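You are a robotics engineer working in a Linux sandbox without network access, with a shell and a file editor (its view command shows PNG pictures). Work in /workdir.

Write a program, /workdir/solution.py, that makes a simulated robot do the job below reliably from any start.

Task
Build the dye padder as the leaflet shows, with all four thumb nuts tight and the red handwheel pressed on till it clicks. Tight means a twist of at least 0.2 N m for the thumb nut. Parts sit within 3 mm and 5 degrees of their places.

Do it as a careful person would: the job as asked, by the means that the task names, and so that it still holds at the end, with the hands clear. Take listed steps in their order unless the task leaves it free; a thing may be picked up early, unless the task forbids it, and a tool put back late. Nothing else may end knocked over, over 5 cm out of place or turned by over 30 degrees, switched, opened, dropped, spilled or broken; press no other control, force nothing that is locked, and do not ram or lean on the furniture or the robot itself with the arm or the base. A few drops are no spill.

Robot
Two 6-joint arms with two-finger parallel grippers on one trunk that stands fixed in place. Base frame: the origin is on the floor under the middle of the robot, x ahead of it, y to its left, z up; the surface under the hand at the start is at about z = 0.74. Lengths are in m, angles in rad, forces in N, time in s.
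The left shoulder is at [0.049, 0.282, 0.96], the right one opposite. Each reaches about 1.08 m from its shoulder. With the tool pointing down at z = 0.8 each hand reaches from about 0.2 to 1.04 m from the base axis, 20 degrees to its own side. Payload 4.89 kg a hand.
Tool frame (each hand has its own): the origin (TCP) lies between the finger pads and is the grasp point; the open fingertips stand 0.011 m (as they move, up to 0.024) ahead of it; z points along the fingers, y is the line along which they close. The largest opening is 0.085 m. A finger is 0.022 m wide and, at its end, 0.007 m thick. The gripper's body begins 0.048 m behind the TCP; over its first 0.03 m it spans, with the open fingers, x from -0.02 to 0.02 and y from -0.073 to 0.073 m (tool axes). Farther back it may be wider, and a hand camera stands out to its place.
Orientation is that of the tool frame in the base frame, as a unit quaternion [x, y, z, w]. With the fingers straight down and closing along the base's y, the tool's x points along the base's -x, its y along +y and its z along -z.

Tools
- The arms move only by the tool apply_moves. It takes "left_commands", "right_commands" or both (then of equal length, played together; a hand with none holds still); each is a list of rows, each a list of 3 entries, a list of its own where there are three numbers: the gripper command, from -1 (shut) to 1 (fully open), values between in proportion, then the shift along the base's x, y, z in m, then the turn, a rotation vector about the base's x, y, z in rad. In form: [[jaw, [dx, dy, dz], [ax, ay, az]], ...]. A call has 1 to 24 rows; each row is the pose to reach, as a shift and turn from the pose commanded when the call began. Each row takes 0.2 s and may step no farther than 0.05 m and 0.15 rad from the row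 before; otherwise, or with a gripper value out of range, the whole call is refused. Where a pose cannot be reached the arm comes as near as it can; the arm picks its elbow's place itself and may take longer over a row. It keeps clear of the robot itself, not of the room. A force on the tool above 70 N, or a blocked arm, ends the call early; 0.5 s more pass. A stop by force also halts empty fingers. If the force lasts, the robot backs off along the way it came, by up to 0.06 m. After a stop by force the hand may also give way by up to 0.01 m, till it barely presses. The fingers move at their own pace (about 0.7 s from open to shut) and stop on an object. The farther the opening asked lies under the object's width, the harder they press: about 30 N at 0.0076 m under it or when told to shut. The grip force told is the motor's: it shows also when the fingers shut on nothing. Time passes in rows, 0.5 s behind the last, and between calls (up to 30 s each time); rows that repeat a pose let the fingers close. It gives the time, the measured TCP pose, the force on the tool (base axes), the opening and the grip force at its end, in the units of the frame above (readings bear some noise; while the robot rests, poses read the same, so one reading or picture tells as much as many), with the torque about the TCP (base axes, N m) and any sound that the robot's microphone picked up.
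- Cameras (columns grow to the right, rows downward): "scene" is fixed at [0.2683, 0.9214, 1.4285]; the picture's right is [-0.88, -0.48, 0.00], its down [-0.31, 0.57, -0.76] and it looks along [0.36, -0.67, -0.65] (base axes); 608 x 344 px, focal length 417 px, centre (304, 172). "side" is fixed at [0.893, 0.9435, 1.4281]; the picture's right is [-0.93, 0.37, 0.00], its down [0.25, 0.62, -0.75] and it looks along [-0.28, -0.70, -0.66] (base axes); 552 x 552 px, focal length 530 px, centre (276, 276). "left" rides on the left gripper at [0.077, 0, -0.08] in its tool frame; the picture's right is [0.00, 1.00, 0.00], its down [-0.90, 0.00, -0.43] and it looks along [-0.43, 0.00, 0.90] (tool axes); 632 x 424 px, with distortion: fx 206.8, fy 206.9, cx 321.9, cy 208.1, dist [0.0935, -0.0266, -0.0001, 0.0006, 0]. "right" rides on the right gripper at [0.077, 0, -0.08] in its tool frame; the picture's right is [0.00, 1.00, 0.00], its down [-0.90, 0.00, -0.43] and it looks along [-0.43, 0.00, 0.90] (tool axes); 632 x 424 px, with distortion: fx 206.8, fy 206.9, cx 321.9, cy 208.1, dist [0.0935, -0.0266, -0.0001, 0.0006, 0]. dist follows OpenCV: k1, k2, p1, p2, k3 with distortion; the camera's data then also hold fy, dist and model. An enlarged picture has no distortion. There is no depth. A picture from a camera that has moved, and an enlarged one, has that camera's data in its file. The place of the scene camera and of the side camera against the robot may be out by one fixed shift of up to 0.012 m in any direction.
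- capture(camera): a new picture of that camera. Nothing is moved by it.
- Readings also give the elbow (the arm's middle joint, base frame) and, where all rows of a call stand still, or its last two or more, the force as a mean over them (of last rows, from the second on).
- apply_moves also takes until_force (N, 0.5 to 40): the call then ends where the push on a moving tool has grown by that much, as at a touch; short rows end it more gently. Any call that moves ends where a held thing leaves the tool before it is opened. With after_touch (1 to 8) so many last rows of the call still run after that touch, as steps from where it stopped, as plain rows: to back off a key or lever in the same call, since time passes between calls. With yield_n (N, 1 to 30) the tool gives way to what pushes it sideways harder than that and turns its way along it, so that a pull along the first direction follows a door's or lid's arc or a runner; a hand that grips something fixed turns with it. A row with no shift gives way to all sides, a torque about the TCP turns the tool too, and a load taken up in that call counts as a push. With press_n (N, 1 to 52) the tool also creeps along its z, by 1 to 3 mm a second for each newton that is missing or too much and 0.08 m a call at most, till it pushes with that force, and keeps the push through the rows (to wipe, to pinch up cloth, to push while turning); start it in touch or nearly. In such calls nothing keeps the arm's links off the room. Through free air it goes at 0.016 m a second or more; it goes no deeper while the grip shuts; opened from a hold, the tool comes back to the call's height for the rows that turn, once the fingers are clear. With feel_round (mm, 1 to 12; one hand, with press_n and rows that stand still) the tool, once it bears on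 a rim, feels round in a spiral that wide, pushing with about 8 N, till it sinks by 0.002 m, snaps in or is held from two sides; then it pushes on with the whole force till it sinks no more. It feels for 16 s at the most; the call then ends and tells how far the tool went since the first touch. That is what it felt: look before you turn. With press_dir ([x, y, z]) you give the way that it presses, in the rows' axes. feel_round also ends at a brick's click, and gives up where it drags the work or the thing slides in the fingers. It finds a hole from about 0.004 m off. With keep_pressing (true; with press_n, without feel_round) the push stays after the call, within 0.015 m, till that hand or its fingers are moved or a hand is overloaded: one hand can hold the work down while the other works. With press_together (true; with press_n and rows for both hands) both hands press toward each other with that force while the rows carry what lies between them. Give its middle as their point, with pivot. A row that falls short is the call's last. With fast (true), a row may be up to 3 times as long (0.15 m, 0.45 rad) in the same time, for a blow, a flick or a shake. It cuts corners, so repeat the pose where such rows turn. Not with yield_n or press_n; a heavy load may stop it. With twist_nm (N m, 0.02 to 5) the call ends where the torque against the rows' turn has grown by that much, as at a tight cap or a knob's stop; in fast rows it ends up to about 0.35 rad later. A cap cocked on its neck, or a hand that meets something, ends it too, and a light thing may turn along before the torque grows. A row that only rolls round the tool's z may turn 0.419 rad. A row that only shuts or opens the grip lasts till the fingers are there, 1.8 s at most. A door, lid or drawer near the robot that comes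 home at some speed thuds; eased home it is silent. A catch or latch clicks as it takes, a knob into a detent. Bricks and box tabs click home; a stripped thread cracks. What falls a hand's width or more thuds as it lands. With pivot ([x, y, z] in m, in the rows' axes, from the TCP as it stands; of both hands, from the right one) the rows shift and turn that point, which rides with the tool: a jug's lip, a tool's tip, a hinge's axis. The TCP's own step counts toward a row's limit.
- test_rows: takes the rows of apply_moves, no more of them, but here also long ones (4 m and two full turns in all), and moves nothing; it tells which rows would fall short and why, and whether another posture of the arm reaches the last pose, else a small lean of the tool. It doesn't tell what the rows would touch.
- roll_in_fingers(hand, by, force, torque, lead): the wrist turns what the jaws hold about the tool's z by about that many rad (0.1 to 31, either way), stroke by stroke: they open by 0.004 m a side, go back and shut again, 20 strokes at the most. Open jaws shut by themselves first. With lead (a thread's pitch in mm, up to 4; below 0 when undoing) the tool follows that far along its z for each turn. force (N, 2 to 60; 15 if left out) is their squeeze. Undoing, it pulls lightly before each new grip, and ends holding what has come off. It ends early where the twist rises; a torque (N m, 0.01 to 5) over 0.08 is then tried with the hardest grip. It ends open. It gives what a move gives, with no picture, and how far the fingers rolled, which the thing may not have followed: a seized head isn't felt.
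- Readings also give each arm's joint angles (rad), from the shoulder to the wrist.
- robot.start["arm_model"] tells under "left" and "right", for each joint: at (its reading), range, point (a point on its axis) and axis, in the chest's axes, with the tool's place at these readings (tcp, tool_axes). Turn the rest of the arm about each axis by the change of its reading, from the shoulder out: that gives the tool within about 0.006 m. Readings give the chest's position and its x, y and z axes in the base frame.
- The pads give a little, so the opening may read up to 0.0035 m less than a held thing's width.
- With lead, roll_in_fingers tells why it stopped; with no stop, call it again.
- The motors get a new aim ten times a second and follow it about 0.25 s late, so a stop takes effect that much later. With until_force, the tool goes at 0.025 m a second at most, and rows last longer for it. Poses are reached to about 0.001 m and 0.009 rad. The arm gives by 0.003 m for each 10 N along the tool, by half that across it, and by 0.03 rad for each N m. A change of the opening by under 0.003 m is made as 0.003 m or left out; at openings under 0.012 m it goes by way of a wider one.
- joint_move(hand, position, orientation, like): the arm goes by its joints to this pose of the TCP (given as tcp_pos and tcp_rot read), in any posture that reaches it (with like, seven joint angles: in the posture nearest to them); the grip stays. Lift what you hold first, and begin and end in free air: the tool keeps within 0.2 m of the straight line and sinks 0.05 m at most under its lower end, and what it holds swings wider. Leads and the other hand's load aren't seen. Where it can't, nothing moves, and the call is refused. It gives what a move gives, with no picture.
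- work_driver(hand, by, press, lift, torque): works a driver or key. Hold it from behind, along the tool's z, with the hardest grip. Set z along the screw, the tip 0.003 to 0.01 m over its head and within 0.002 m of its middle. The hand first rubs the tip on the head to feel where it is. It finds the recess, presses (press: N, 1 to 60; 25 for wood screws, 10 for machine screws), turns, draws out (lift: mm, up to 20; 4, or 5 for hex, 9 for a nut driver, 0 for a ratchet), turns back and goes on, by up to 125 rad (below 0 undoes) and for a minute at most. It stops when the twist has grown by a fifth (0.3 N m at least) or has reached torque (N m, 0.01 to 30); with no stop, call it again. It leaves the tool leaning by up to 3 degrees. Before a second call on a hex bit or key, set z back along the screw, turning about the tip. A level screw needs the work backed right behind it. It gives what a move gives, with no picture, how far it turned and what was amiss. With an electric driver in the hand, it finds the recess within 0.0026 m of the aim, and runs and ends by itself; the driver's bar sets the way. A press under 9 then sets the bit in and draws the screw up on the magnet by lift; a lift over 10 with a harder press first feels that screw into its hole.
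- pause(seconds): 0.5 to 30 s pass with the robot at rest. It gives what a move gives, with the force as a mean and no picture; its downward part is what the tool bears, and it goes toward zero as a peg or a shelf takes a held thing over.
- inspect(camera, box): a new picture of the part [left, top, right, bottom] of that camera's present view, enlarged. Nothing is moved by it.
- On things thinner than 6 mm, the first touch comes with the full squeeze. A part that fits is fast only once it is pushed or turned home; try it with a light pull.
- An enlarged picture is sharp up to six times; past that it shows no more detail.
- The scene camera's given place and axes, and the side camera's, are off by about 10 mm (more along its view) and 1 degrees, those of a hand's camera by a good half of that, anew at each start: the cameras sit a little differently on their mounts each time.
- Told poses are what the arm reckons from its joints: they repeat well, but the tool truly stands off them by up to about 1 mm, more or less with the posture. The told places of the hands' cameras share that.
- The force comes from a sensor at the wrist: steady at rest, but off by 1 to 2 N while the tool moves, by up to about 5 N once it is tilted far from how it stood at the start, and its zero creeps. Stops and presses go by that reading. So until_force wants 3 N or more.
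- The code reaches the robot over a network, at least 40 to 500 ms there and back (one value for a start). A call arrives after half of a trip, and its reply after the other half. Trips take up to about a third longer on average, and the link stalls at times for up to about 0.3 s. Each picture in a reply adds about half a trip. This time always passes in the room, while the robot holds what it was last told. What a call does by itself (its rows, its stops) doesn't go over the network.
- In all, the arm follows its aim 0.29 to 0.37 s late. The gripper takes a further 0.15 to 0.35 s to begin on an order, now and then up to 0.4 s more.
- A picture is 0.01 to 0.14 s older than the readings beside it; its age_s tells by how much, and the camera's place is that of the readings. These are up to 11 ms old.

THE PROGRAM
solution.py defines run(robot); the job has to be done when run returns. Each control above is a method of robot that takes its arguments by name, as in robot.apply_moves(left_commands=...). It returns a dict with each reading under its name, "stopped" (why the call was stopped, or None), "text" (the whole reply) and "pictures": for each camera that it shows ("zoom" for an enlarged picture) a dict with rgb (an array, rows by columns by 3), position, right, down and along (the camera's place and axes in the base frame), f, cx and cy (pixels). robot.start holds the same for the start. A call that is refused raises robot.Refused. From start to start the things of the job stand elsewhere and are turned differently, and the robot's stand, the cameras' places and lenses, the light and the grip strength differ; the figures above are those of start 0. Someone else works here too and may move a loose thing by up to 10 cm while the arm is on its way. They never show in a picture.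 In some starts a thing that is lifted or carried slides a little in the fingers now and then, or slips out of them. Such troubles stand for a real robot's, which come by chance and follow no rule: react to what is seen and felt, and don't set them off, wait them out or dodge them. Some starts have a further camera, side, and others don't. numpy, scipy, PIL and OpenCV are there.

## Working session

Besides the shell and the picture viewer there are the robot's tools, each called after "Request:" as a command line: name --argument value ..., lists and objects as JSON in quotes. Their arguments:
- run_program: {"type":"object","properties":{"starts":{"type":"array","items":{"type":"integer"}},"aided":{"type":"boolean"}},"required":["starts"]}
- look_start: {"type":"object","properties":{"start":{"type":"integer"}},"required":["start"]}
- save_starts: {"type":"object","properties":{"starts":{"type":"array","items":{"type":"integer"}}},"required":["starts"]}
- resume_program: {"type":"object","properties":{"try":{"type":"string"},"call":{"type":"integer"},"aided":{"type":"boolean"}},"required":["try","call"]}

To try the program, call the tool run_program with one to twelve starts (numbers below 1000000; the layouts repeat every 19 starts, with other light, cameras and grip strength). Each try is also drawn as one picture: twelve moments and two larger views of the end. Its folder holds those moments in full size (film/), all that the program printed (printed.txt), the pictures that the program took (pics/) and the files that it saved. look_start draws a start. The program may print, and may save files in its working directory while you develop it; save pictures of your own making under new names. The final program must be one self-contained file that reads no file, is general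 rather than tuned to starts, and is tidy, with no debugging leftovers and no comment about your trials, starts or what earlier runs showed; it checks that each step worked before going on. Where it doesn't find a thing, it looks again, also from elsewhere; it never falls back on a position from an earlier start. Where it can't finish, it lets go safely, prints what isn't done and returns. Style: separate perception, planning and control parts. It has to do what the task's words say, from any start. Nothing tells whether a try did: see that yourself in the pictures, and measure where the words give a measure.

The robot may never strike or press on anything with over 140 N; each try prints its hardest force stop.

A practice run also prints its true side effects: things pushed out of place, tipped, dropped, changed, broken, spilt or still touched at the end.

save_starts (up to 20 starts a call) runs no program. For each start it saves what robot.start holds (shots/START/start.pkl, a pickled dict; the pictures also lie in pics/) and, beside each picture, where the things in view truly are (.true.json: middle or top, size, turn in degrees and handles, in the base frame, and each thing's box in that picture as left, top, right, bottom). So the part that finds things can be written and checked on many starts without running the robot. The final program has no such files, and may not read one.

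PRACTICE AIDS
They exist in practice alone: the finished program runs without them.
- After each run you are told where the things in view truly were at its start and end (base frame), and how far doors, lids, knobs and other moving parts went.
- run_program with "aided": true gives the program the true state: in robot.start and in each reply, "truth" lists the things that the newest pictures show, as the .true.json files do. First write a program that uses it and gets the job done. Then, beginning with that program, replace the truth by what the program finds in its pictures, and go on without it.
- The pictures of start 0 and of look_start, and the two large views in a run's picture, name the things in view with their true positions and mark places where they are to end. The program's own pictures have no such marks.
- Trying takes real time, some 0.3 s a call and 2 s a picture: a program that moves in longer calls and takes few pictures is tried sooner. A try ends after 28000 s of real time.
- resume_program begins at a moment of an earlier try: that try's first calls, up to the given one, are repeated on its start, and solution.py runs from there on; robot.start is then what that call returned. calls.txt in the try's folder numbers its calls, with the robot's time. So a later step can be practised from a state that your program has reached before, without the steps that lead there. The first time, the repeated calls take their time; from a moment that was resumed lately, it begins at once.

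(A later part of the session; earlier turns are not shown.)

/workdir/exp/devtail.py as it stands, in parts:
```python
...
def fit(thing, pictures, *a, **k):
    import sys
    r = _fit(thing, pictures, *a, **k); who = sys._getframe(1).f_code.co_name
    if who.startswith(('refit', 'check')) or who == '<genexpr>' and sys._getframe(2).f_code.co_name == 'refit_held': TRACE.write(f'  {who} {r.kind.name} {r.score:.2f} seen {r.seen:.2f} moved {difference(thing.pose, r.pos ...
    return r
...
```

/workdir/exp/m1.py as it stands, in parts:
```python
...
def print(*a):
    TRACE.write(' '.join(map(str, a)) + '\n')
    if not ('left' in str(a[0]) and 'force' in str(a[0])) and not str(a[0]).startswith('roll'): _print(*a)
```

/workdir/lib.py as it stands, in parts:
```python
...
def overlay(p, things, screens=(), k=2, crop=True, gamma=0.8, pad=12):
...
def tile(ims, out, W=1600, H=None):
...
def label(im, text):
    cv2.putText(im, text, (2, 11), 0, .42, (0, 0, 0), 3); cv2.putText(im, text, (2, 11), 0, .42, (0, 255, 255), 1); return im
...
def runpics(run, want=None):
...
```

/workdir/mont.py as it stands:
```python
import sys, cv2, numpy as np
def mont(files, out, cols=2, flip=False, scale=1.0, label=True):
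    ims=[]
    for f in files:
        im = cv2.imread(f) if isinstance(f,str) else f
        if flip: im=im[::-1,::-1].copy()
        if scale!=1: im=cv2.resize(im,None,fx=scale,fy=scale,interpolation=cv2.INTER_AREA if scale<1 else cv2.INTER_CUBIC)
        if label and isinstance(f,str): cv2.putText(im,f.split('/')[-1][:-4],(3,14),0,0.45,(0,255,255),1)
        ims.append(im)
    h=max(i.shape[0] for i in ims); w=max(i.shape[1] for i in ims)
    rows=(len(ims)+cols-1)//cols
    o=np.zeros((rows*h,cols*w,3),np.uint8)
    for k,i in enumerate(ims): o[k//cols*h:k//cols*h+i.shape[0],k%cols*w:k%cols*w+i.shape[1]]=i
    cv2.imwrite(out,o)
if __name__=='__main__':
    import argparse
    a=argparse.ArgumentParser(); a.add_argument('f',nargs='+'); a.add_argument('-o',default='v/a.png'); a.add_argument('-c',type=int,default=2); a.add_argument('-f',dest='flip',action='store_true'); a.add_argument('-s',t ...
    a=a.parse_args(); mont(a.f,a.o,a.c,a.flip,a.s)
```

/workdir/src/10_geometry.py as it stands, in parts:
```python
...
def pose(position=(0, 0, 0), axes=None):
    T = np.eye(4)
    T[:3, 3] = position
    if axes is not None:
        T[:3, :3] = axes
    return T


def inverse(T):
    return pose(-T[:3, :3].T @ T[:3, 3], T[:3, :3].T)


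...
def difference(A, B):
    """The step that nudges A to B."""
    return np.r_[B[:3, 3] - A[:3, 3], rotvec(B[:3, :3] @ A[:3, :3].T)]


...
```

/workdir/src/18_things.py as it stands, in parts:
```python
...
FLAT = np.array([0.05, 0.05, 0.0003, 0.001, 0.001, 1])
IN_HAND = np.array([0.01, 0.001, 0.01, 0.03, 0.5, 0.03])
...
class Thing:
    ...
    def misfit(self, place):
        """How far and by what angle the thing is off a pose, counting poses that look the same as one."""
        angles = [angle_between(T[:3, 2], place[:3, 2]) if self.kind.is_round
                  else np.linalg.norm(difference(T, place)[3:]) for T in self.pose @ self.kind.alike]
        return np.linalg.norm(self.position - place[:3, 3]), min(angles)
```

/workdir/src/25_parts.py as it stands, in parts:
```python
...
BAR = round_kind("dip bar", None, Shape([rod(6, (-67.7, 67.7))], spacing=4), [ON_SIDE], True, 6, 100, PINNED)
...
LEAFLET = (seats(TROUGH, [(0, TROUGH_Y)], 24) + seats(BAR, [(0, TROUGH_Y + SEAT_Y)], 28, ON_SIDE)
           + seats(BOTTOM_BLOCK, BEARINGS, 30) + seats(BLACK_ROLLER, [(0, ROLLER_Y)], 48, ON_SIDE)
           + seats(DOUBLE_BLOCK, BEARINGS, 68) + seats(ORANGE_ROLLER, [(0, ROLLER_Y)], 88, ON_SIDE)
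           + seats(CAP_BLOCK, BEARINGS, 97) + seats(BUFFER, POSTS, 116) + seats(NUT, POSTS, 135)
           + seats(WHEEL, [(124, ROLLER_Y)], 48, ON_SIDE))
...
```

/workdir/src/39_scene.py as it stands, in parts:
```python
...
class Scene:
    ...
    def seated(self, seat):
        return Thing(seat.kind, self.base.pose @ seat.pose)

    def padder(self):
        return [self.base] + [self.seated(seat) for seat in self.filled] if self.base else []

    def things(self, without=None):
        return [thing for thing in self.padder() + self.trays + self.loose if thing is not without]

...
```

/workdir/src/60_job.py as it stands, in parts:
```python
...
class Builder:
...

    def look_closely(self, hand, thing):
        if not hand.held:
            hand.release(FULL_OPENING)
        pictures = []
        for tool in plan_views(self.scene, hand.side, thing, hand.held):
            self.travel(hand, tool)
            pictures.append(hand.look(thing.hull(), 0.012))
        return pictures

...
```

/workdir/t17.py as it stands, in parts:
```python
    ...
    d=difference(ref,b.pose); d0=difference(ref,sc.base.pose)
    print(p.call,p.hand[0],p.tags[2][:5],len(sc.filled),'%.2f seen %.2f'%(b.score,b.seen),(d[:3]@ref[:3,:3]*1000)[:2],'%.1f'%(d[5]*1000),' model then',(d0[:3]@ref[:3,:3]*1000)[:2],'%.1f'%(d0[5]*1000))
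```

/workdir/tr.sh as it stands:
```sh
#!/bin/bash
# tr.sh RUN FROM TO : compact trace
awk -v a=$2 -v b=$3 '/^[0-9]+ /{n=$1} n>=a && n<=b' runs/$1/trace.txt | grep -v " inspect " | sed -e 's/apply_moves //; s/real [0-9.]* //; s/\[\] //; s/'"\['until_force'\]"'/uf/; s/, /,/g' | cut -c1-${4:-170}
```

```bash
cd /workdir && cat runs/019_start5/printed.txt | tail -30; grep -h "heard" runs/*/trace.txt | grep -o "'heard': '[^']*'" | sort | uniq -c; cat > t26.py <<'E'
from lib import *
P=runpics('019_start5',lambda d: d['call'] in (486,488,490))
sc=P[0].scene
base=fit(sc.base,P,sc.things(sc.base),(6,3,1.5,1),FLAT); print(base.score, base.seen, difference(sc.base.pose,base.pose)*1000)
sc.base=base
w=fit(sc.seated(LEAFLET[18]),P,sc.padder(),(6,3,1.5,1)); print(w.score,w.seen,(inverse(base.pose)@w.pose)[:3,3]*1000,(inverse(base.pose)@w.pose)[:3,2])
r=fit(sc.seated(LEAFLET[4]),P,sc.padder()[:5]+sc.padder()[6:]+[w],(3,1.5,1)); print(r.score,r.seen,(inverse(base.pose)@r.pose)[:3,3]*1000)
tile([overlay(p,[w]+sc.padder(),[w]+sc.padder(),k=1,crop=False) for p in P],'v/a.png',1900)
E
python t26.py
```

```text
handwheel: left 3.0 force [-0.5 -0.5 -1.2]
push [125.7  17.3  47.7] [ 0.5  1.1 -0.4] None []
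push [125.2  17.5  47.7] [ 4.5 -0.1  0.4] None []
push [125.1  17.6  47.6] [ 6.3 -0.1  1. ] None []
push [124.6  17.6  47.6] [12.1  1.3  3. ] None []
push [124.3  17.4  47.5] [15.9  1.5  3.6] None []
push [123.6  17.8  47.7] [16.7  1.1  4.7] None []
push [123.5  17.8  47.8] [23.7  1.4  6.3] None []
push [123.5  17.9  47.8] [25.2  0.4  5.6] None []
push [122.7  17.4  48. ] [30.4  1.8  6.6] None []
push [121.5  17.3  47.7] [29.7  2.4  6.6] None []
[121.4  17.8  47.9]
calls 490 real 136
      1 'heard': 'snap'
0.6783834743466178 0.5113636363636364 [ 1.77  2.03 -0.    0.04  0.03  0.11]
0.7140337076404106 1.0 [125.12  17.7   48.52] [ 1.   -0.    0.03]
0.4840373125450142 0.17777777777777778 [ 0.   18.18 48.44]
```

View /workdir/v/a.png

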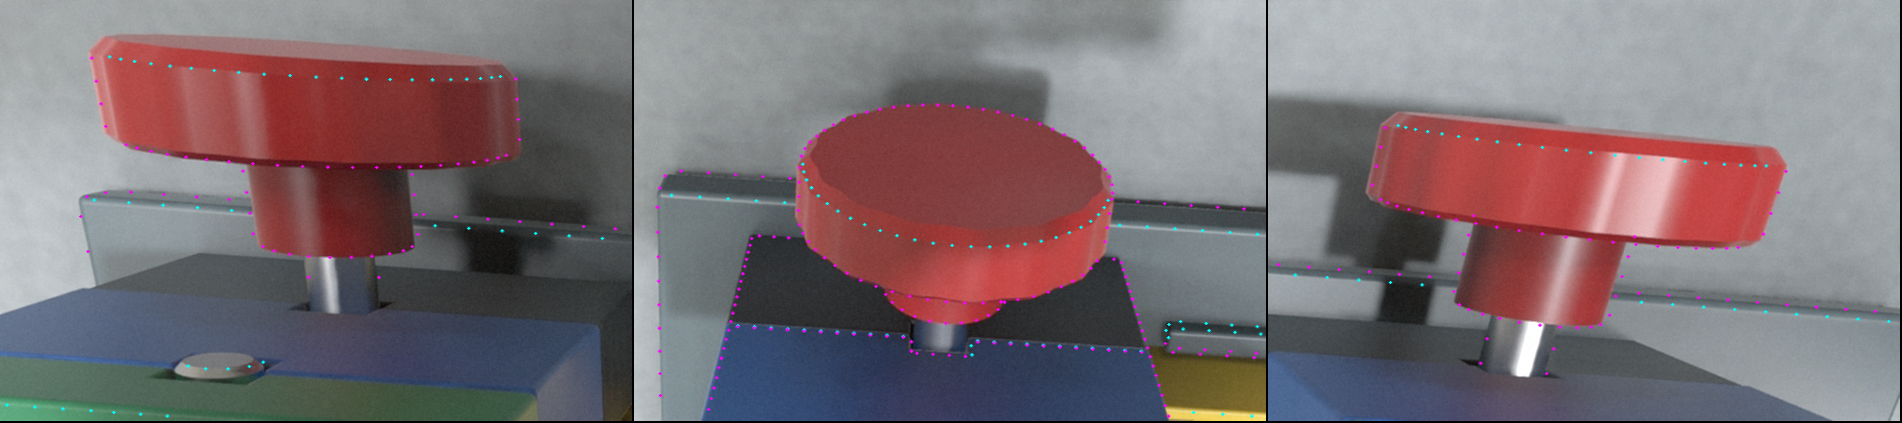

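```bash
cd /workdir && ls runs | tail -12; for r in 017_start5 018_start5; do echo == $r; sed -n '/^RESUME/,$p' runs/$r/solution.py | tail -45; done
```

```text
013_start0
013_start10
013_start1006
013_start2
013_start3
013_start5
014_start10
015_start10
016_start5
017_start5
018_start5
019_start5
== 017_start5
RESUME = '/workdir/runs/013_start5/ck442.pkl'
def main(b):
    for n in (10, 14, 18):
        try: b.mount(LEAFLET[n])
        except Trouble as e: print('TROUBLE', b.robot.n, e); TRACE.write(traceback.format_exc()); b.empty_hands()
== 018_start5
```

```bash
cd /workdir && ls runs/018_start5; tail -50 runs/018_start5/solution.py | cut -c1-220; tail -70 runs/018_start5/trace.txt | grep -v inspect | cut -c1-260 | tail -52
```

```text
calls.txt
film
film.png
printed.txt
solution.py
import numpy as np, time
np.set_printoptions(precision=2, suppress=True, linewidth=200)
def run(robot):
    H = 'right'; p0 = np.array(robot.start[H + '_tcp_pos']); T = [time.time()]
    def show(tag, r):
        print(tag, r['t'], '%.0f' % (time.time() - T[0]), (np.array(r[H + '_tcp_pos']) - p0) * 1000, r[H + '_ft_force'], r[H + '_moment'], r[H + '_gripper_width'], r[H + '_grasp_force'], (r['stopped'] or '')[:90], {k: v 
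        return r
    def mv(tag, rows, **k): return show(tag, robot.apply_moves(right_commands=rows, **k))
    r = robot.start; print([(k, v) for k, v in r.items() if 'allow' in k])
    turn = 2.6
    for s in range(10):
        n = int(turn / 0.41) + 1
        r = mv('turn', [[-1, [0, 0, -1.25e-3 * turn / 6.283 * (i + 1) / n], [0, 0, -turn * (i + 1) / n]] for i in range(n)], twist_nm=0.15)
        if r['stopped']: print(r['stopped']); break
        mv('open', [[-0.2, [0, 0, 0], [0, 0, 0]]])
        turn = 5.2; n = 13
        mv('back', [[-0.2, [0, 0, 0], [0, 0, turn * (i + 1) / n]] for i in range(n)] + [[-1, [0, 0, 0], [0, 0, turn]]] * 2)
    r = show('roll', robot.roll_in_fingers(hand=H, by=10, force=30, torque=0.3, lead=1.25))
    print([t for t in r.get('truth', []) if 'nut' in t['name']])
    r = show('roll', robot.roll_in_fingers(hand=H, by=10, force=30, torque=0.3, lead=1.25))tail: cannot open 'runs/018_start5/trace.txt' for reading: No such file or directory
```

```bash
cd /workdir && cut -c1-330 runs/018_start5/printed.txt; cat runs/018_start5/calls.txt | tail -40 | head -8 | cut -c1-200; ./tr.sh 017_start5 470 540 200 | head -70
```

```text
[("right joints allow a turn about the tool's z of", [3.142, -2.793])]
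turn 795.0 9 [ 0.8  0.1 -3.6] [2.1, 2.5, 0.6] [0.02, -0.07, 0.0] 0.0257 40.6  
open 796.3 3 [-0.1 -0.6 -3.5] [0.9, -0.2, 0.6] [0.02, 0.12, 0.01] 0.0344 0.1  
back 801.0 7 [-0.2  0.3 -3.2] [-0.7, 2.8, 0.0] [0.04, -0.01, -0.01] 0.0251 40.9  
turn 804.4 15 [ 1.1 -0.8 -4.6] [3.1, -0.1, 0.0] [0.03, 0.03, 0.03] 0.0251 40.7  
open 806.0 4 [-0.4 -0.3 -4.3] [0.0, 0.3, 0.6] [-0.04, 0.0, -0.01] 0.0344 0.1  
back 810.5 8 [-0.5  0.2 -4.5] [-0.5, 2.8, 0.3] [0.01, 0.07, 0.02] 0.0251 41.2  
turn 813.8 16 [ 1.1 -1.  -5.5] [2.9, 0.1, -0.3] [-0.02, 0.1, 0.02] 0.0251 40.8  
open 815.2 3 [ 0.  -0.7 -5.3] [0.6, 0.0, -0.1] [-0.01, 0.08, 0.0] 0.0344 0.1  
back 819.9 8 [ 0.   0.3 -5.7] [-0.1, 2.9, 0.3] [0.03, 0.09, 0.0] 0.0251 41.0  
turn 823.4 16 [ 1.  -0.5 -6.4] [3.9, 0.7, 0.3] [-0.08, 0.01, 0.02] 0.0251 40.9  
open 824.7 3 [ 0.2 -0.9 -6.5] [0.4, 0.3, 0.7] [-0.05, 0.07, -0.01] 0.0344 0.0  
back 829.5 8 [-0.3  0.5 -6.3] [-0.5, 2.7, 0.6] [0.07, 0.01, 0.02] 0.0257 40.4  
turn 833.0 15 [ 1.2 -0.4 -7.3] [3.1, 2.0, 0.2] [0.04, -0.13, 0.03] 0.0251 41.1  
open 834.4 3 [ 0.2 -0.9 -7.3] [0.1, 0.2, 0.4] [-0.04, 0.02, -0.01] 0.0344 0.0  
back 839.1 8 [-0.4  0.2 -7.3] [-0.1, 2.9, 0.4] [0.06, 0.09, 0.02] 0.0257 40.4  
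turn 842.5 16 [ 1.1 -0.6 -8. ] [3.7, -0.5, 2.0] [-0.12, -0.03, 0.0] 0.0251 41.2  
open 844.0 4 [-0.1 -0.4 -9.2] [0.9, 0.3, 1.0] [-0.05, 0.13, -0.02] 0.0344 0.1  
back 848.5 8 [-0.3  0.4 -8.7] [-0.8, 3.5, 0.4] [-0.14, 0.02, -0.01] 0.0257 40.4  
turn 851.9 18 [ 1.2 -0.6 -9.9] [2.9, 0.1, 0.3] [-0.04, 0.01, 0.0] 0.0251 40.9  
open 853.2 3 [-0.2 -0.5 -9.6] [0.5, -0.1, 0.5] [0.0, 0.06, 0.0] 0.0344 0.1  
back 857.8 8 [-0.5  0.4 -9.5] [-1.1, 2.8, 0.1] [0.02, 0.01, 0.01] 0.0257 40.5  
turn 861.1 18 [  1.   -0.8 -10.6] [2.9, -0.2, 0.2] [-0.12, -0.08, 0.01] 0.0251 41.3  
open 862.5 4 [  0.1  -0.4 -10.5] [0.9, 0.1, -0.1] [-0.01, 0.12, -0.02] 0.0344 0.1  
back 867.2 8 [  0.    0.5 -10.5] [0.0, 2.8, 0.2] [0.01, 0.1, 0.01] 0.0257 41.2  
turn 868.8 8 [  1.    1.7 -10.4] [1.7, -1.0, 0.1] [-0.11, 0.03, -0.26] 0.0251 40.3 stopped in row 5 (right hand): the torque grew by the amount asked; the commanded pose is  {'stopped in row 5 (right hand)': 'the torque grew by the amount asked; the commanded pose is now the measured one'}
stopped in row 5 (right hand): the torque grew by the amount asked; the commanded pose is now the measured one
roll 881.2 31 [  1.1   1.7 -10.4] [-0.1, 0.4, 0.2] [-0.07, -0.03, -0.01] 0.0384 0.0 the twist at the wrist rose to the torque asked for {'fingers rolled': 0.0, 'strokes': 2}
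[]
roll 894.2 33 [  1.2   1.7 -10.3] [0.0, 0.1, 0.0] [-0.04, -0.01, -0.02] 0.0384 0.1 the twist at the wrist rose to the torque asked for {'fingers rolled': 0.0, 'strokes': 2}
476 768.7 s inspect
477 771.1 s apply_moves
478 774.3 s apply_moves
479 777.9 s apply_moves
480 779.5 s apply_moves
481 781.4 s apply_moves
482 786.8 s apply_moves
483 786.9 s inspect
471 right 10 t=765.3 F[0.3,0.4,0.7] M[-0.07,0.05,0.0] w0.0853 g0.0 p[0.7224,-0.0716,0.826]  
473 right 3 t=766.9 F[0.5,0.7,0.3] M[-0.12,0.08,-0.01] w0.0853 g0.0 p[0.6777,-0.1497,0.8223]  
475 right 4 t=768.6 F[-0.5,0.3,0.2] M[-0.07,-0.09,-0.01] w0.0853 g0.1 p[0.7505,-0.2037,0.8258]  
477 right 1 t=771.1 F[-0.7,0.1,0.1] M[-0.04,-0.12,-0.01] w0.0341 g0.1 p[0.7505,-0.2038,0.8257]  
478 right 12 t=774.3 F[0.4,-0.1,0.6] M[0.02,0.02,0.0] w0.0341 g0.1 p[0.6747,-0.1489,0.8163]  
479 right 14 uf t=777.9 F[0.5,0.6,0.5] M[-0.1,0.07,0.0] w0.0341 g0.1 p[0.6755,-0.1504,0.7755]  
480 right 1 t=779.5 F[0.7,0.4,0.5] M[-0.06,0.11,0.0] w0.0257 g40.2 p[0.6755,-0.1503,0.7754]  
481 right 6 t=781.4 F[0.6,0.4,-0.5] M[-0.07,0.08,-0.02] w0.0257 g40.5 p[0.6755,-0.1504,0.8155]  
482 right 23 t=786.8 F[0.7,-0.5,-0.2] M[0.06,0.06,0.0] w0.0257 g40.5 p[0.4903,0.2614,0.9241]  
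  locate_held thumb nut 0.80 seen 0.90 moved [ 1.1  1.1 -1.9 -9.9  2.  -0.1]
  locate_base base 0.75 seen 0.36 moved [ 0.3 -0.3 -0.1  0.2  0.5 -1.6]
485 right 2 t=788.4 F[0.6,0.1,0.0] M[-0.03,0.08,0.0] w0.0257 g40.9 p[0.4899,0.2591,0.916]  
486 right 2 t=789.5 F[0.7,0.3,0.0] M[-0.04,0.09,-0.01] w0.0257 g41.1 p[0.4893,0.2601,0.9159]  
487 right 8 uf t=791.9 F[-0.5,-0.5,3.1] M[-0.03,-0.01,0.0] w0.0257 g40.5 p[0.4896,0.2599,0.9077]  
488 right 1 uf t=792.8 F[-0.9,-1.0,5.5] M[-0.05,0.02,0.0] w0.0257 g40.4 p[0.4896,0.26,0.9077]  
489 roll_in_fingers right 0 ['hand','by','force','torque','lead'] t=858.5 F[0.0,0.6,-0.1] M[-0.09,-0.01,-0.02] w0.0381 g0.0 p[0.4907,0.2618,0.8987] {'fingers rolled': 18.5,'strokes': 7} 
490 roll_in_fingers right 0 ['hand','by','force','torque','lead'] t=922.8 F[0.6,0.1,-0.1] M[-0.01,0.07,-0.01] w0.0384 g0.0 p[0.4908,0.2617,0.8965] {'fingers rolled': 15.708,'strokes': 6} 
491 right 1 t=924.2 F[0.8,-0.2,0.3] M[0.02,0.11,-0.01] w0.0465 g0.0 p[0.4908,0.2617,0.8965]  
492 right 3 t=925.5 F[0.4,0.2,-0.1] M[-0.03,0.05,-0.03] w0.0465 g0.0 p[0.4906,0.2617,0.9172]  
493 right 1 t=927.1 F[0.1,0.5,-0.8] M[-0.08,0.01,-0.04] w0.0853 g0.0 p[0.4906,0.2617,0.9173]  
494 right 24 t=932.7 F[-1.2,-1.9,-0.5] M[0.28,-0.15,-0.02] w0.0853 g0.1 p[0.4636,0.3312,0.9606]  
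496 right 3 t=934.2 F[-0.9,-0.9,0.1] M[0.11,-0.07,-0.04] w0.0853 g0.0 p[0.4768,0.2455,0.9377]  
498 right 4 t=936.0 F[-1.3,-1.7,0.1] M[0.22,-0.16,-0.03] w0.0853 g0.1 p[0.5644,0.241,0.9606]  
500 right 9 t=938.7 F[-0.1,0.4,0.3] M[-0.08,-0.01,-0.01] w0.0853 g0.1 p[0.6052,-0.0947,0.8436]  
502 right 4 t=940.5 F[0.6,0.3,0.1] M[-0.04,0.1,-0.01] w0.0853 g0.2 p[0.556,-0.1799,0.8405]  
504 right 4 t=942.2 F[0.1,0.4,0.3] M[-0.07,0.02,-0.01] w0.0853 g0.0 p[0.6359,-0.2411,0.8435]  
506 right 1 t=944.1 F[0.0,0.3,0.2] M[-0.06,0.0,-0.02] w0.0632 g0.1 p[0.6358,-0.2409,0.8436]  
507 right 23 t=949.5 F[1.4,-2.2,2.6] M[0.49,0.07,-0.04] w0.0632 g0.1 p[0.5618,-0.1471,0.7913]  
508 right 14 uf t=953.1 F[1.5,-2.0,3.0] M[0.51,0.08,-0.06] w0.0632 g0.1 p[0.5608,-0.1781,0.7664]  
509 right 1 t=955.5 F[2.1,-1.6,2.4] M[0.4,0.13,-0.12] w0.0549 g41.0 p[0.5607,-0.1781,0.7664]  
510 right 6 t=957.4 F[2.3,-1.8,1.7] M[0.41,0.14,-0.16] w0.0549 g41.0 p[0.5605,-0.1785,0.8064]  
511 right 18 t=961.9 F[0.3,-0.1,0.0] M[0.0,0.04,0.0] w0.0549 g40.5 p[0.332,0.0744,0.7945]  
  locate_held handwheel 0.76 seen 0.96 moved [ 0.1 -0.3 -0.5 -9.4 10.3  8.7]
  locate_base base 0.00 seen 0.00 moved [0. 0. 0. 0. 0. 0.]
Traceback (most recent call last):
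  File "solution.py",line 1693,in main
    try: b.mount(LEAFLET[n])
         ~~~~~~~^^^^^^^^^^^^
  File "solution.py",line 1615,in mount
    tool = self.insert(hand,seat,goal)
  File "solution.py",line 1571,in insert
    tool = self.align(hand,goal,way)
  File "solution.py",line 1527,in align
    self.locate_base(pictures,[hand.carried()])
    ~~~~~~~~~~~~~~~~^^^^^^^^^^^^^^^^^^^^^^^^^^^^
  File "solution.py",line 1444,in locate_base
    raise Trouble("the base is no longer where it was seen")
<run_path>.Trouble: the base is no longer where it was seen
514 right 24 t=967.9 F[-3.9,-1.3,0.4] M[0.05,-0.34,-0.48] w0.0549 g40.9 p[0.3901,-0.0561,0.8081]  
515 right 1 t=968.9 F[-3.8,-1.2,0.5] M[0.02,-0.33,-0.48] w0.0549 g40.9 p[0.39,-0.0561,0.808]  
  locate_held handwheel 0.77 seen 0.96 moved [-0.  -0.3 -0.5  5.8 -1.8  1.4]
517 right 2 t=970.2 F[-3.9,-1.2,0.5] M[0.03,-0.34,-0.49] w0.0549 g40.7 p[0.39,-0.0561,0.808]  
518 right 9 uf t=972.8 F[-3.1,-1.5,0.3] M[0.09,-0.29,-0.38] w0.0549 g40.8 p[0.3897,-0.0558,0.7739]  
519 right 6 uf t=974.7 F[-3.4,-1.4,0.2] M[0.09,-0.32,-0.42] w0.0549 g40.7 p[0.3897,-0.0557,0.7665]  
520 right 1 t=976.2 F[-3.3,-1.2,0.1] M[0.11,-0.3,-0.4] w0.0632 g0.0 p[0.3897,-0.0556,0.7668]  
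521 right 4 t=977.8 F[-3.0,-1.4,0.1] M[0.14,-0.29,-0.4] w0.0632 g0.1 p[0.3899,-0.0557,0.8062]  
```

```bash
cd /workdir && cat t13.py t19.py t22.py ed.py; ls runs | tr '\n' ' '
```

```text
from lib import *
def rows_of(S):
    rows=[]
    for p in S:
        if rows and rows[-1][-1].hand==p.hand and abs(rows[-1][-1].eye[0]-p.eye[0])<0.03: rows[-1].append(p)
        else: rows.append([p])
    return rows
NAMES={'padder base':BASE,'dye trough':TROUGH,'dip bar':BAR,'bottom bearing block':BOTTOM_BLOCK,'double bearing block':DOUBLE_BLOCK,'cap bearing block':CAP_BLOCK,'black roller':BLACK_ROLLER,'orange roller':ORANGE_ROLLER,'spring buffer':BUFFER,'thumb nut':NUT}
if __name__=='__main__':
  for s in map(int,sys.argv[2:]):
    S=pictures(sys.argv[1],s,'survey'); sc=Scene(); t0=time.time(); sc.read(rows_of(S)); msg=[]
    for k in PARTS:
        n=sum(x.kind is k for x in LEAFLET); f=[t for t in sc.loose if t.kind is k]
        if len(f)<n: msg.append('MISSING %s'%k.name)
        if len(f)>n: msg.append('extra %s %.2f/%.2f (%.0f %.0f)'%(k.name,f[n].score,f[n-1].score,*f[n].position[:2]*1000))
    for t in truth(s):
        k=NAMES[t['name']]; f=sorted([apply(x.pose,k.shape.middle)-t['centre'] for x in sc.things() if x.kind is k],key=np.linalg.norm)
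        if f and np.linalg.norm(f[0])>0.003: msg.append('OFF %s %s'%(k.name,(f[0]*1000).round()))
    print(s,'%.0fs'%(time.time()-t0),len(sc.trays),'; '.join(msg),flush=True)
    save_scene(sc,f'v/scene{s}.pkl')
from lib import *
ims=[]
for run,lo,hi,c in (('013_start1006',36,114,(0.624,-0.247,0.766)),('013_start10',380,457,(0.437,0.001,0.758)),('013_start2',386,464,(0.385,0.002,0.758))):
    P=runpics(run,lambda d: lo<=d['call']<=hi and 'survey' in d['tags']); c=np.array(c)
    for p in best_views(P,c,4):
        u=p.project(c).astype(int); r=70; x0,y0=np.maximum(u-r,0)
        im=p.rgb[y0:y0+2*r,x0:x0+2*r,::-1]; sh=(p.colour_share('black')[y0:y0+2*r,x0:x0+2*r]*255).astype(np.uint8)
        ims.append(label(cv2.resize(np.hstack([im,cv2.cvtColor(sh,cv2.COLOR_GRAY2BGR)]),None,fx=1.4,fy=1.4),f'{p.hand} {p.white} {p.rgb[u[1],u[0]]}'))
tile(ims,'v/a.png',1600)
from lib import *
ims=[]
for run,lo,hi,k in (('013_start3',168,173,BAR),('013_start3',545,551,CAP_BLOCK),('013_start2',379,384,BOTTOM_BLOCK)):
    P=runpics(run,lambda d: lo<=d['call']<=hi); sc=P[0].scene
    part=min([t for t in sc.loose if t.kind is k],key=lambda t:np.linalg.norm(P[0].project(t.position)-[316,210]))
    print(part.position,part.score, fit(part,P,sc.things(part),leeway=k.leeway).score)
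    ims+=[label(overlay(p,[part],k=1,crop=False),str(p.call)) for p in P]
tile(ims,'v/a.png',1500,H=320)
def sub(f, a, b, n=1):
    f='/workdir/src/'+f if '/' not in f else f
    s=open(f).read(); assert s.count(a)==n,(f,a,s.count(a)); open(f,'w').write(s.replace(a,b))
def cut(f, a, b, new):
    f='/workdir/src/'+f if '/' not in f else f
    s=open(f).read(); i=s.index(a); j=s.index(b,i) if b else len(s); open(f,'w').write(s[:i]+new+s[j:])
002_start0 003_start0 004_start0 005_start0 005_start2 005_start3 006_start0 006_start10 006_start2 006_start3 006_start8 006_start9 007_start0 007_start2 007_start7 008_start0 008_start1 008_start2 008_start3 008_start4 008_start5 008_start6 008_start7 008_start8 008_start9 009_start10 009_start11 009_start12 009_start13 009_start14 009_start15 009_start16 009_start17 009_start18 011_start0 012_start0 013_start0 013_start10 013_start1006 013_start2 013_start3 013_start5 014_start10 015_start10 016_start5 017_start5 018_start5 019_start5 
```

```bash
cd /workdir && cat > t27.py <<'E'
from lib import *
# post-release close-ups: score and misfit of the seated part, and of the next (absent) part
import itertools
for run in ['013_start0','013_start10','013_start1006','013_start2','013_start3','013_start5','014_start10','015_start10','016_start5','017_start5']:
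    try: P=runpics(run,lambda d: d['tags'][:4].count('look_closely') and d['tags'][d['tags'].index('look_closely')+1]=='mount')
    except FileNotFoundError: continue
    for n,g in itertools.groupby(P,lambda p: len(p.scene.filled)):
        g=list(g); sc=g[0].scene; seat=LEAFLET[n-1]; sc.filled=LEAFLET[:n-1]
        th=sc.seated(seat)
        f=fit(th,g,sc.things(),(4,2,1)); d,a=f.misfit(th.pose)
        sc.filled=LEAFLET[:n]
        b=fit(sc.base,g,sc.things(sc.base),(4,2,1),FLAT)
        nx=[fit(sc.seated(s),g,sc.things(),(4,2,1)) for s in LEAFLET[n:n+2]]
        print(run,n-1,'%-14s'%seat.kind.name,len(g),'%.2f seen %.2f'%(f.score,f.seen),(inverse(sc.base.pose)@f.pose-seat.pose)[:3,3]*1000,'%.1f deg'%np.degrees(a),'| base %.2f %.2f'%(b.score,b.seen),difference(sc.base.pose,b.pose)[[0,1,5]]*1000,'| absent',' '.join('%.2f'%x.score for x in nx))
E
python t27.py
```

```text
013_start0 0 trough         3 0.88 seen 0.99 [ 0.65 -0.88  0.24] 0.1 deg | base 0.84 0.58 [ 0.1  -1.28  0.44] | absent 0.29 0.39
013_start0 1 dip bar        3 0.91 seen 0.92 [-0.29  0.84  0.84] 0.2 deg | base 0.69 0.47 [-0.55  0.43  2.35] | absent 0.41 0.00
013_start10 0 trough         3 0.89 seen 0.98 [-0.18 -0.07  0.07] 0.4 deg | base 0.89 0.56 [0.13 0.32 9.03] | absent 0.26 0.16
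013_start10 1 dip bar        3 0.96 seen 0.89 [-0.18  0.75  0.23] 0.1 deg | base 0.74 0.28 [-0.1  -0.91  6.91] | absent 0.28 0.10
013_start10 2 bottom block   3 0.82 seen 0.75 [-0.5   0.04 -1.13] 0.2 deg | base 0.67 0.51 [ 0.95 -0.32 -5.35] | absent 0.00 0.22
013_start1006 0 trough         3 0.86 seen 0.99 [ 0.55 -0.11  0.29] 0.4 deg | base 0.86 0.62 [-0.34 -0.07  4.31] | absent 0.38 0.22
013_start1006 1 dip bar        3 0.76 seen 0.91 [-1.22  1.05 -0.96] 1.4 deg | base 0.82 0.64 [-0.3  -0.74  5.42] | absent 0.33 0.31
013_start1006 2 bottom block   3 0.86 seen 0.72 [0.04 0.3  0.99] 0.3 deg | base 0.85 0.53 [ 0.21 -0.2  -1.17] | absent 0.00 0.21
013_start2 0 trough         3 0.89 seen 0.97 [ 0.38 -0.19  0.06] 0.3 deg | base 0.80 0.60 [-0.47  0.5   9.41] | absent 0.27 0.12
013_start2 1 dip bar        3 0.96 seen 0.87 [ 2.5   0.43 -0.31] 0.0 deg | base 0.79 0.38 [ 0.22 -0.74  4.96] | absent 0.23 0.00
013_start2 2 bottom block   3 0.86 seen 0.69 [0.06 0.6  0.37] 0.3 deg | base 0.82 0.44 [-0.5  -1.15  2.03] | absent 0.00 0.22
013_start3 0 trough         3 0.85 seen 0.99 [-0.75 -1.45  0.2 ] 0.4 deg | base 0.84 0.58 [  0.26  -1.8  -10.18] | absent 0.19 0.19
013_start3 1 dip bar        3 0.93 seen 0.91 [-0.86  0.36  0.69] 0.1 deg | base 0.79 0.38 [-0.14  0.7  -2.88] | absent 0.18 0.35
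013_start3 2 bottom block   3 0.85 seen 0.82 [-0.15 -0.08  0.39] 0.2 deg | base 0.86 0.66 [-0.35  0.26 -0.61] | absent 0.00 0.25
013_start3 3 bottom block   3 0.86 seen 0.73 [-0.11  1.02  0.5 ] 0.4 deg | base 0.80 0.58 [-0.5   0.52  4.13] | absent 0.20 0.00
013_start3 4 black roller   3 0.78 seen 0.95 [ 0.52 -0.38  0.42] 0.2 deg | base 0.77 0.52 [ 0.08 -0.53  3.5 ] | absent 0.21 0.16
013_start3 5 double block   3 0.81 seen 0.87 [0.36 0.47 0.69] 0.2 deg | base 0.75 0.55 [ 0.09  0.63 -4.1 ] | absent 0.00 0.34
013_start3 6 double block   3 0.79 seen 0.87 [ 0.51 -0.3   0.99] 0.1 deg | base 0.88 0.45 [ 0.35 -0.13 -3.37] | absent 0.33 0.00
013_start3 7 orange roller  3 0.82 seen 0.99 [ 0.62 -0.2   1.33] 0.1 deg | base 0.76 0.41 [ 0.02 -0.14  2.5 ] | absent 0.25 0.19
013_start3 8 cap block      3 0.87 seen 0.85 [-0.39 -0.37  1.19] 0.4 deg | base 0.77 0.41 [-0.5   0.51  9.77] | absent 0.00 0.22
013_start3 9 cap block      3 0.83 seen 0.80 [ 0.7  -0.58 -0.04] 0.5 deg | base 0.77 0.40 [ 0.65  0.43 -3.67] | absent 0.00 0.00
013_start5 0 trough         3 0.86 seen 0.98 [-0.3  -0.3   0.13] 0.2 deg | base 0.88 0.58 [-0.45  0.19 -5.4 ] | absent 0.34 0.19
013_start5 1 dip bar        3 0.92 seen 0.92 [1.15 0.04 0.48] 0.2 deg | base 0.82 0.54 [ 0.14 -0.57 -2.75] | absent 0.00 0.24
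013_start5 2 bottom block   3 0.82 seen 0.74 [-0.26  0.52  0.46] 0.3 deg | base 0.87 0.60 [-0.32 -0.13 -1.61] | absent 0.00 0.29
013_start5 3 bottom block   3 0.88 seen 0.72 [-0.36  0.    0.78] 0.3 deg | base 0.87 0.55 [-0.3   0.5  -0.32] | absent 0.24 0.00
013_start5 4 black roller   3 0.78 seen 0.95 [-0.47  0.61  0.33] 0.1 deg | base 0.87 0.46 [-0.56 -0.02  2.42] | absent 0.18 0.16
013_start5 5 double block   3 0.83 seen 0.84 [0.13 0.48 0.67] 0.1 deg | base 0.85 0.49 [-0.38 -0.01 -1.91] | absent 0.00 0.35
013_start5 6 double block   3 0.87 seen 0.86 [0.91 0.02 1.16] 0.4 deg | base 0.84 0.42 [-0.8  -0.43 -3.71] | absent 0.30 0.00
013_start5 7 orange roller  3 0.88 seen 1.00 [-0.28  0.32  0.66] 0.0 deg | base 0.85 0.37 [-0.74 -0.54  3.54] | absent 0.22 0.21
013_start5 8 cap block      3 0.86 seen 0.79 [-0.75  0.32 -0.68] 0.3 deg | base 0.66 0.37 [0.23 0.2  8.9 ] | absent 0.00 0.14
013_start5 9 cap block      3 0.86 seen 0.83 [ 0.05 -0.02 -0.17] 0.4 deg | base 0.73 0.44 [-0.46 -0.02  5.15] | absent 0.00 0.00
013_start5 10 spring buffer  3 0.88 seen 0.85 [-0.28  0.27 -0.57] 0.5 deg | base 0.64 0.27 [ 0.67 -0.4   5.26] | absent 0.00 0.00
013_start5 11 spring buffer  3 0.20 seen 0.83 [ 0.3   3.14 -0.12] 9.2 deg | base 0.64 0.25 [ 0.83  0.13 13.06] | absent 0.00 0.00
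016_start5 10 spring buffer  3 0.86 seen 0.85 [-0.24  0.14 -0.28] 0.6 deg | base 0.62 0.26 [ 1.67 -0.79 12.73] | absent 0.00 0.00
016_start5 11 spring buffer  3 0.85 seen 0.84 [-0.32  0.16  0.15] 0.2 deg | base 0.74 0.24 [ -0.31   2.45 -15.14] | absent 0.00 0.00
017_start5 10 spring buffer  3 0.90 seen 0.84 [-0.59  0.71 -0.19] 0.2 deg | base 0.66 0.26 [ 1.29 -0.44 11.31] | absent 0.00 0.00
017_start5 11 spring buffer  3 0.00 seen 0.00 [ 0. -0. -0.] 0.0 deg | base 0.67 0.40 [ 0.32 -0.63  8.44] | absent 0.00 0.00
```

```bash
cd /workdir && grep -n "dip bar" runs/013_start2/trace.txt | cut -c1-150; cat > t28.py <<'E'
from lib import *
P=runpics('013_start2',lambda d: d['scene']['n'] in (1,2) and 'survey' not in d['tags'] and d['call']<215)
ims=[]
for p in P:
    n=len(p.scene.filled); who=[t for t in p.tags if t in ('locate','locate_held','mount','locate_base')][0]
    print(p.call,n,who,p.held and p.held.kind.name)
    if who=='locate_held' and p.held.kind is BAR:
        f=fit(p.carried,[p],(),(4,2,1),IN_HAND,p.tool[:3,:3]); print(f.score,inverse(p.tool)[:3]@f.pose[:,3]*1000); ims.append(label(overlay(p,[f],k=1,crop=False),str(p.call)))
    if who=='locate' and n==1 and any(t.kind is BAR for t in p.scene.loose):
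        b=[t for t in p.scene.loose if t.kind is BAR][0]; ims.append(label(overlay(p,[b],k=1,crop=False),str(p.call)))
    if who=='mount' and n==2: ims.append(label(overlay(p,p.scene.padder()[1:],k=1,crop=False),str(p.call)))
tile(ims,'v/a.png',1900)
E
python t28.py
```

```text
186:  locate_held dip bar 0.85 seen 0.76 moved [ 0.1  0.2  1.7  5.9 20.1 -0.7]
192:dip bar: left 1.6 force [ 0.1  0.2 -0.1]
194:dip bar: left 1.6 force [ 0.2 -0.1  0.3]
197:dip bar: left 1.6 force [ 2.1  3.1 -0.3]
200:dip bar: left 1.7 force [0.5 0.3 1.1]
203:dip bar: left 1.6 force [0.9 1.  0.1]
206:dip bar: left 1.6 force [0.7 0.5 0.3]
209:dip bar: left 1.6 force [0.  0.1 0.3]
212:dip bar: left 1.8 force [0.7 1.  0.7]
215:dip bar: left 1.6 force [0.9 4.7 0.5]
218:dip bar: left 1.6 force [0.1 1.  0. ]
221:dip bar: left 1.6 force [ 1.2  5.  -0.3]
224:dip bar: left 1.7 force [ 0.4  0.3 -0.2]
227:dip bar: left 1.7 force [ 0.2 -0.1  0.1]
230:dip bar: left 1.4 force [2.7 2.2 0.3]
159 1 mount None
161 1 mount None
163 1 mount None
165 1 locate None
167 1 locate None
169 1 locate None
176 1 mount dip bar
177 1 locate_held dip bar
0.8492837966111704 [-0.32  0.09 18.73]
211 2 mount None
213 2 mount None
```

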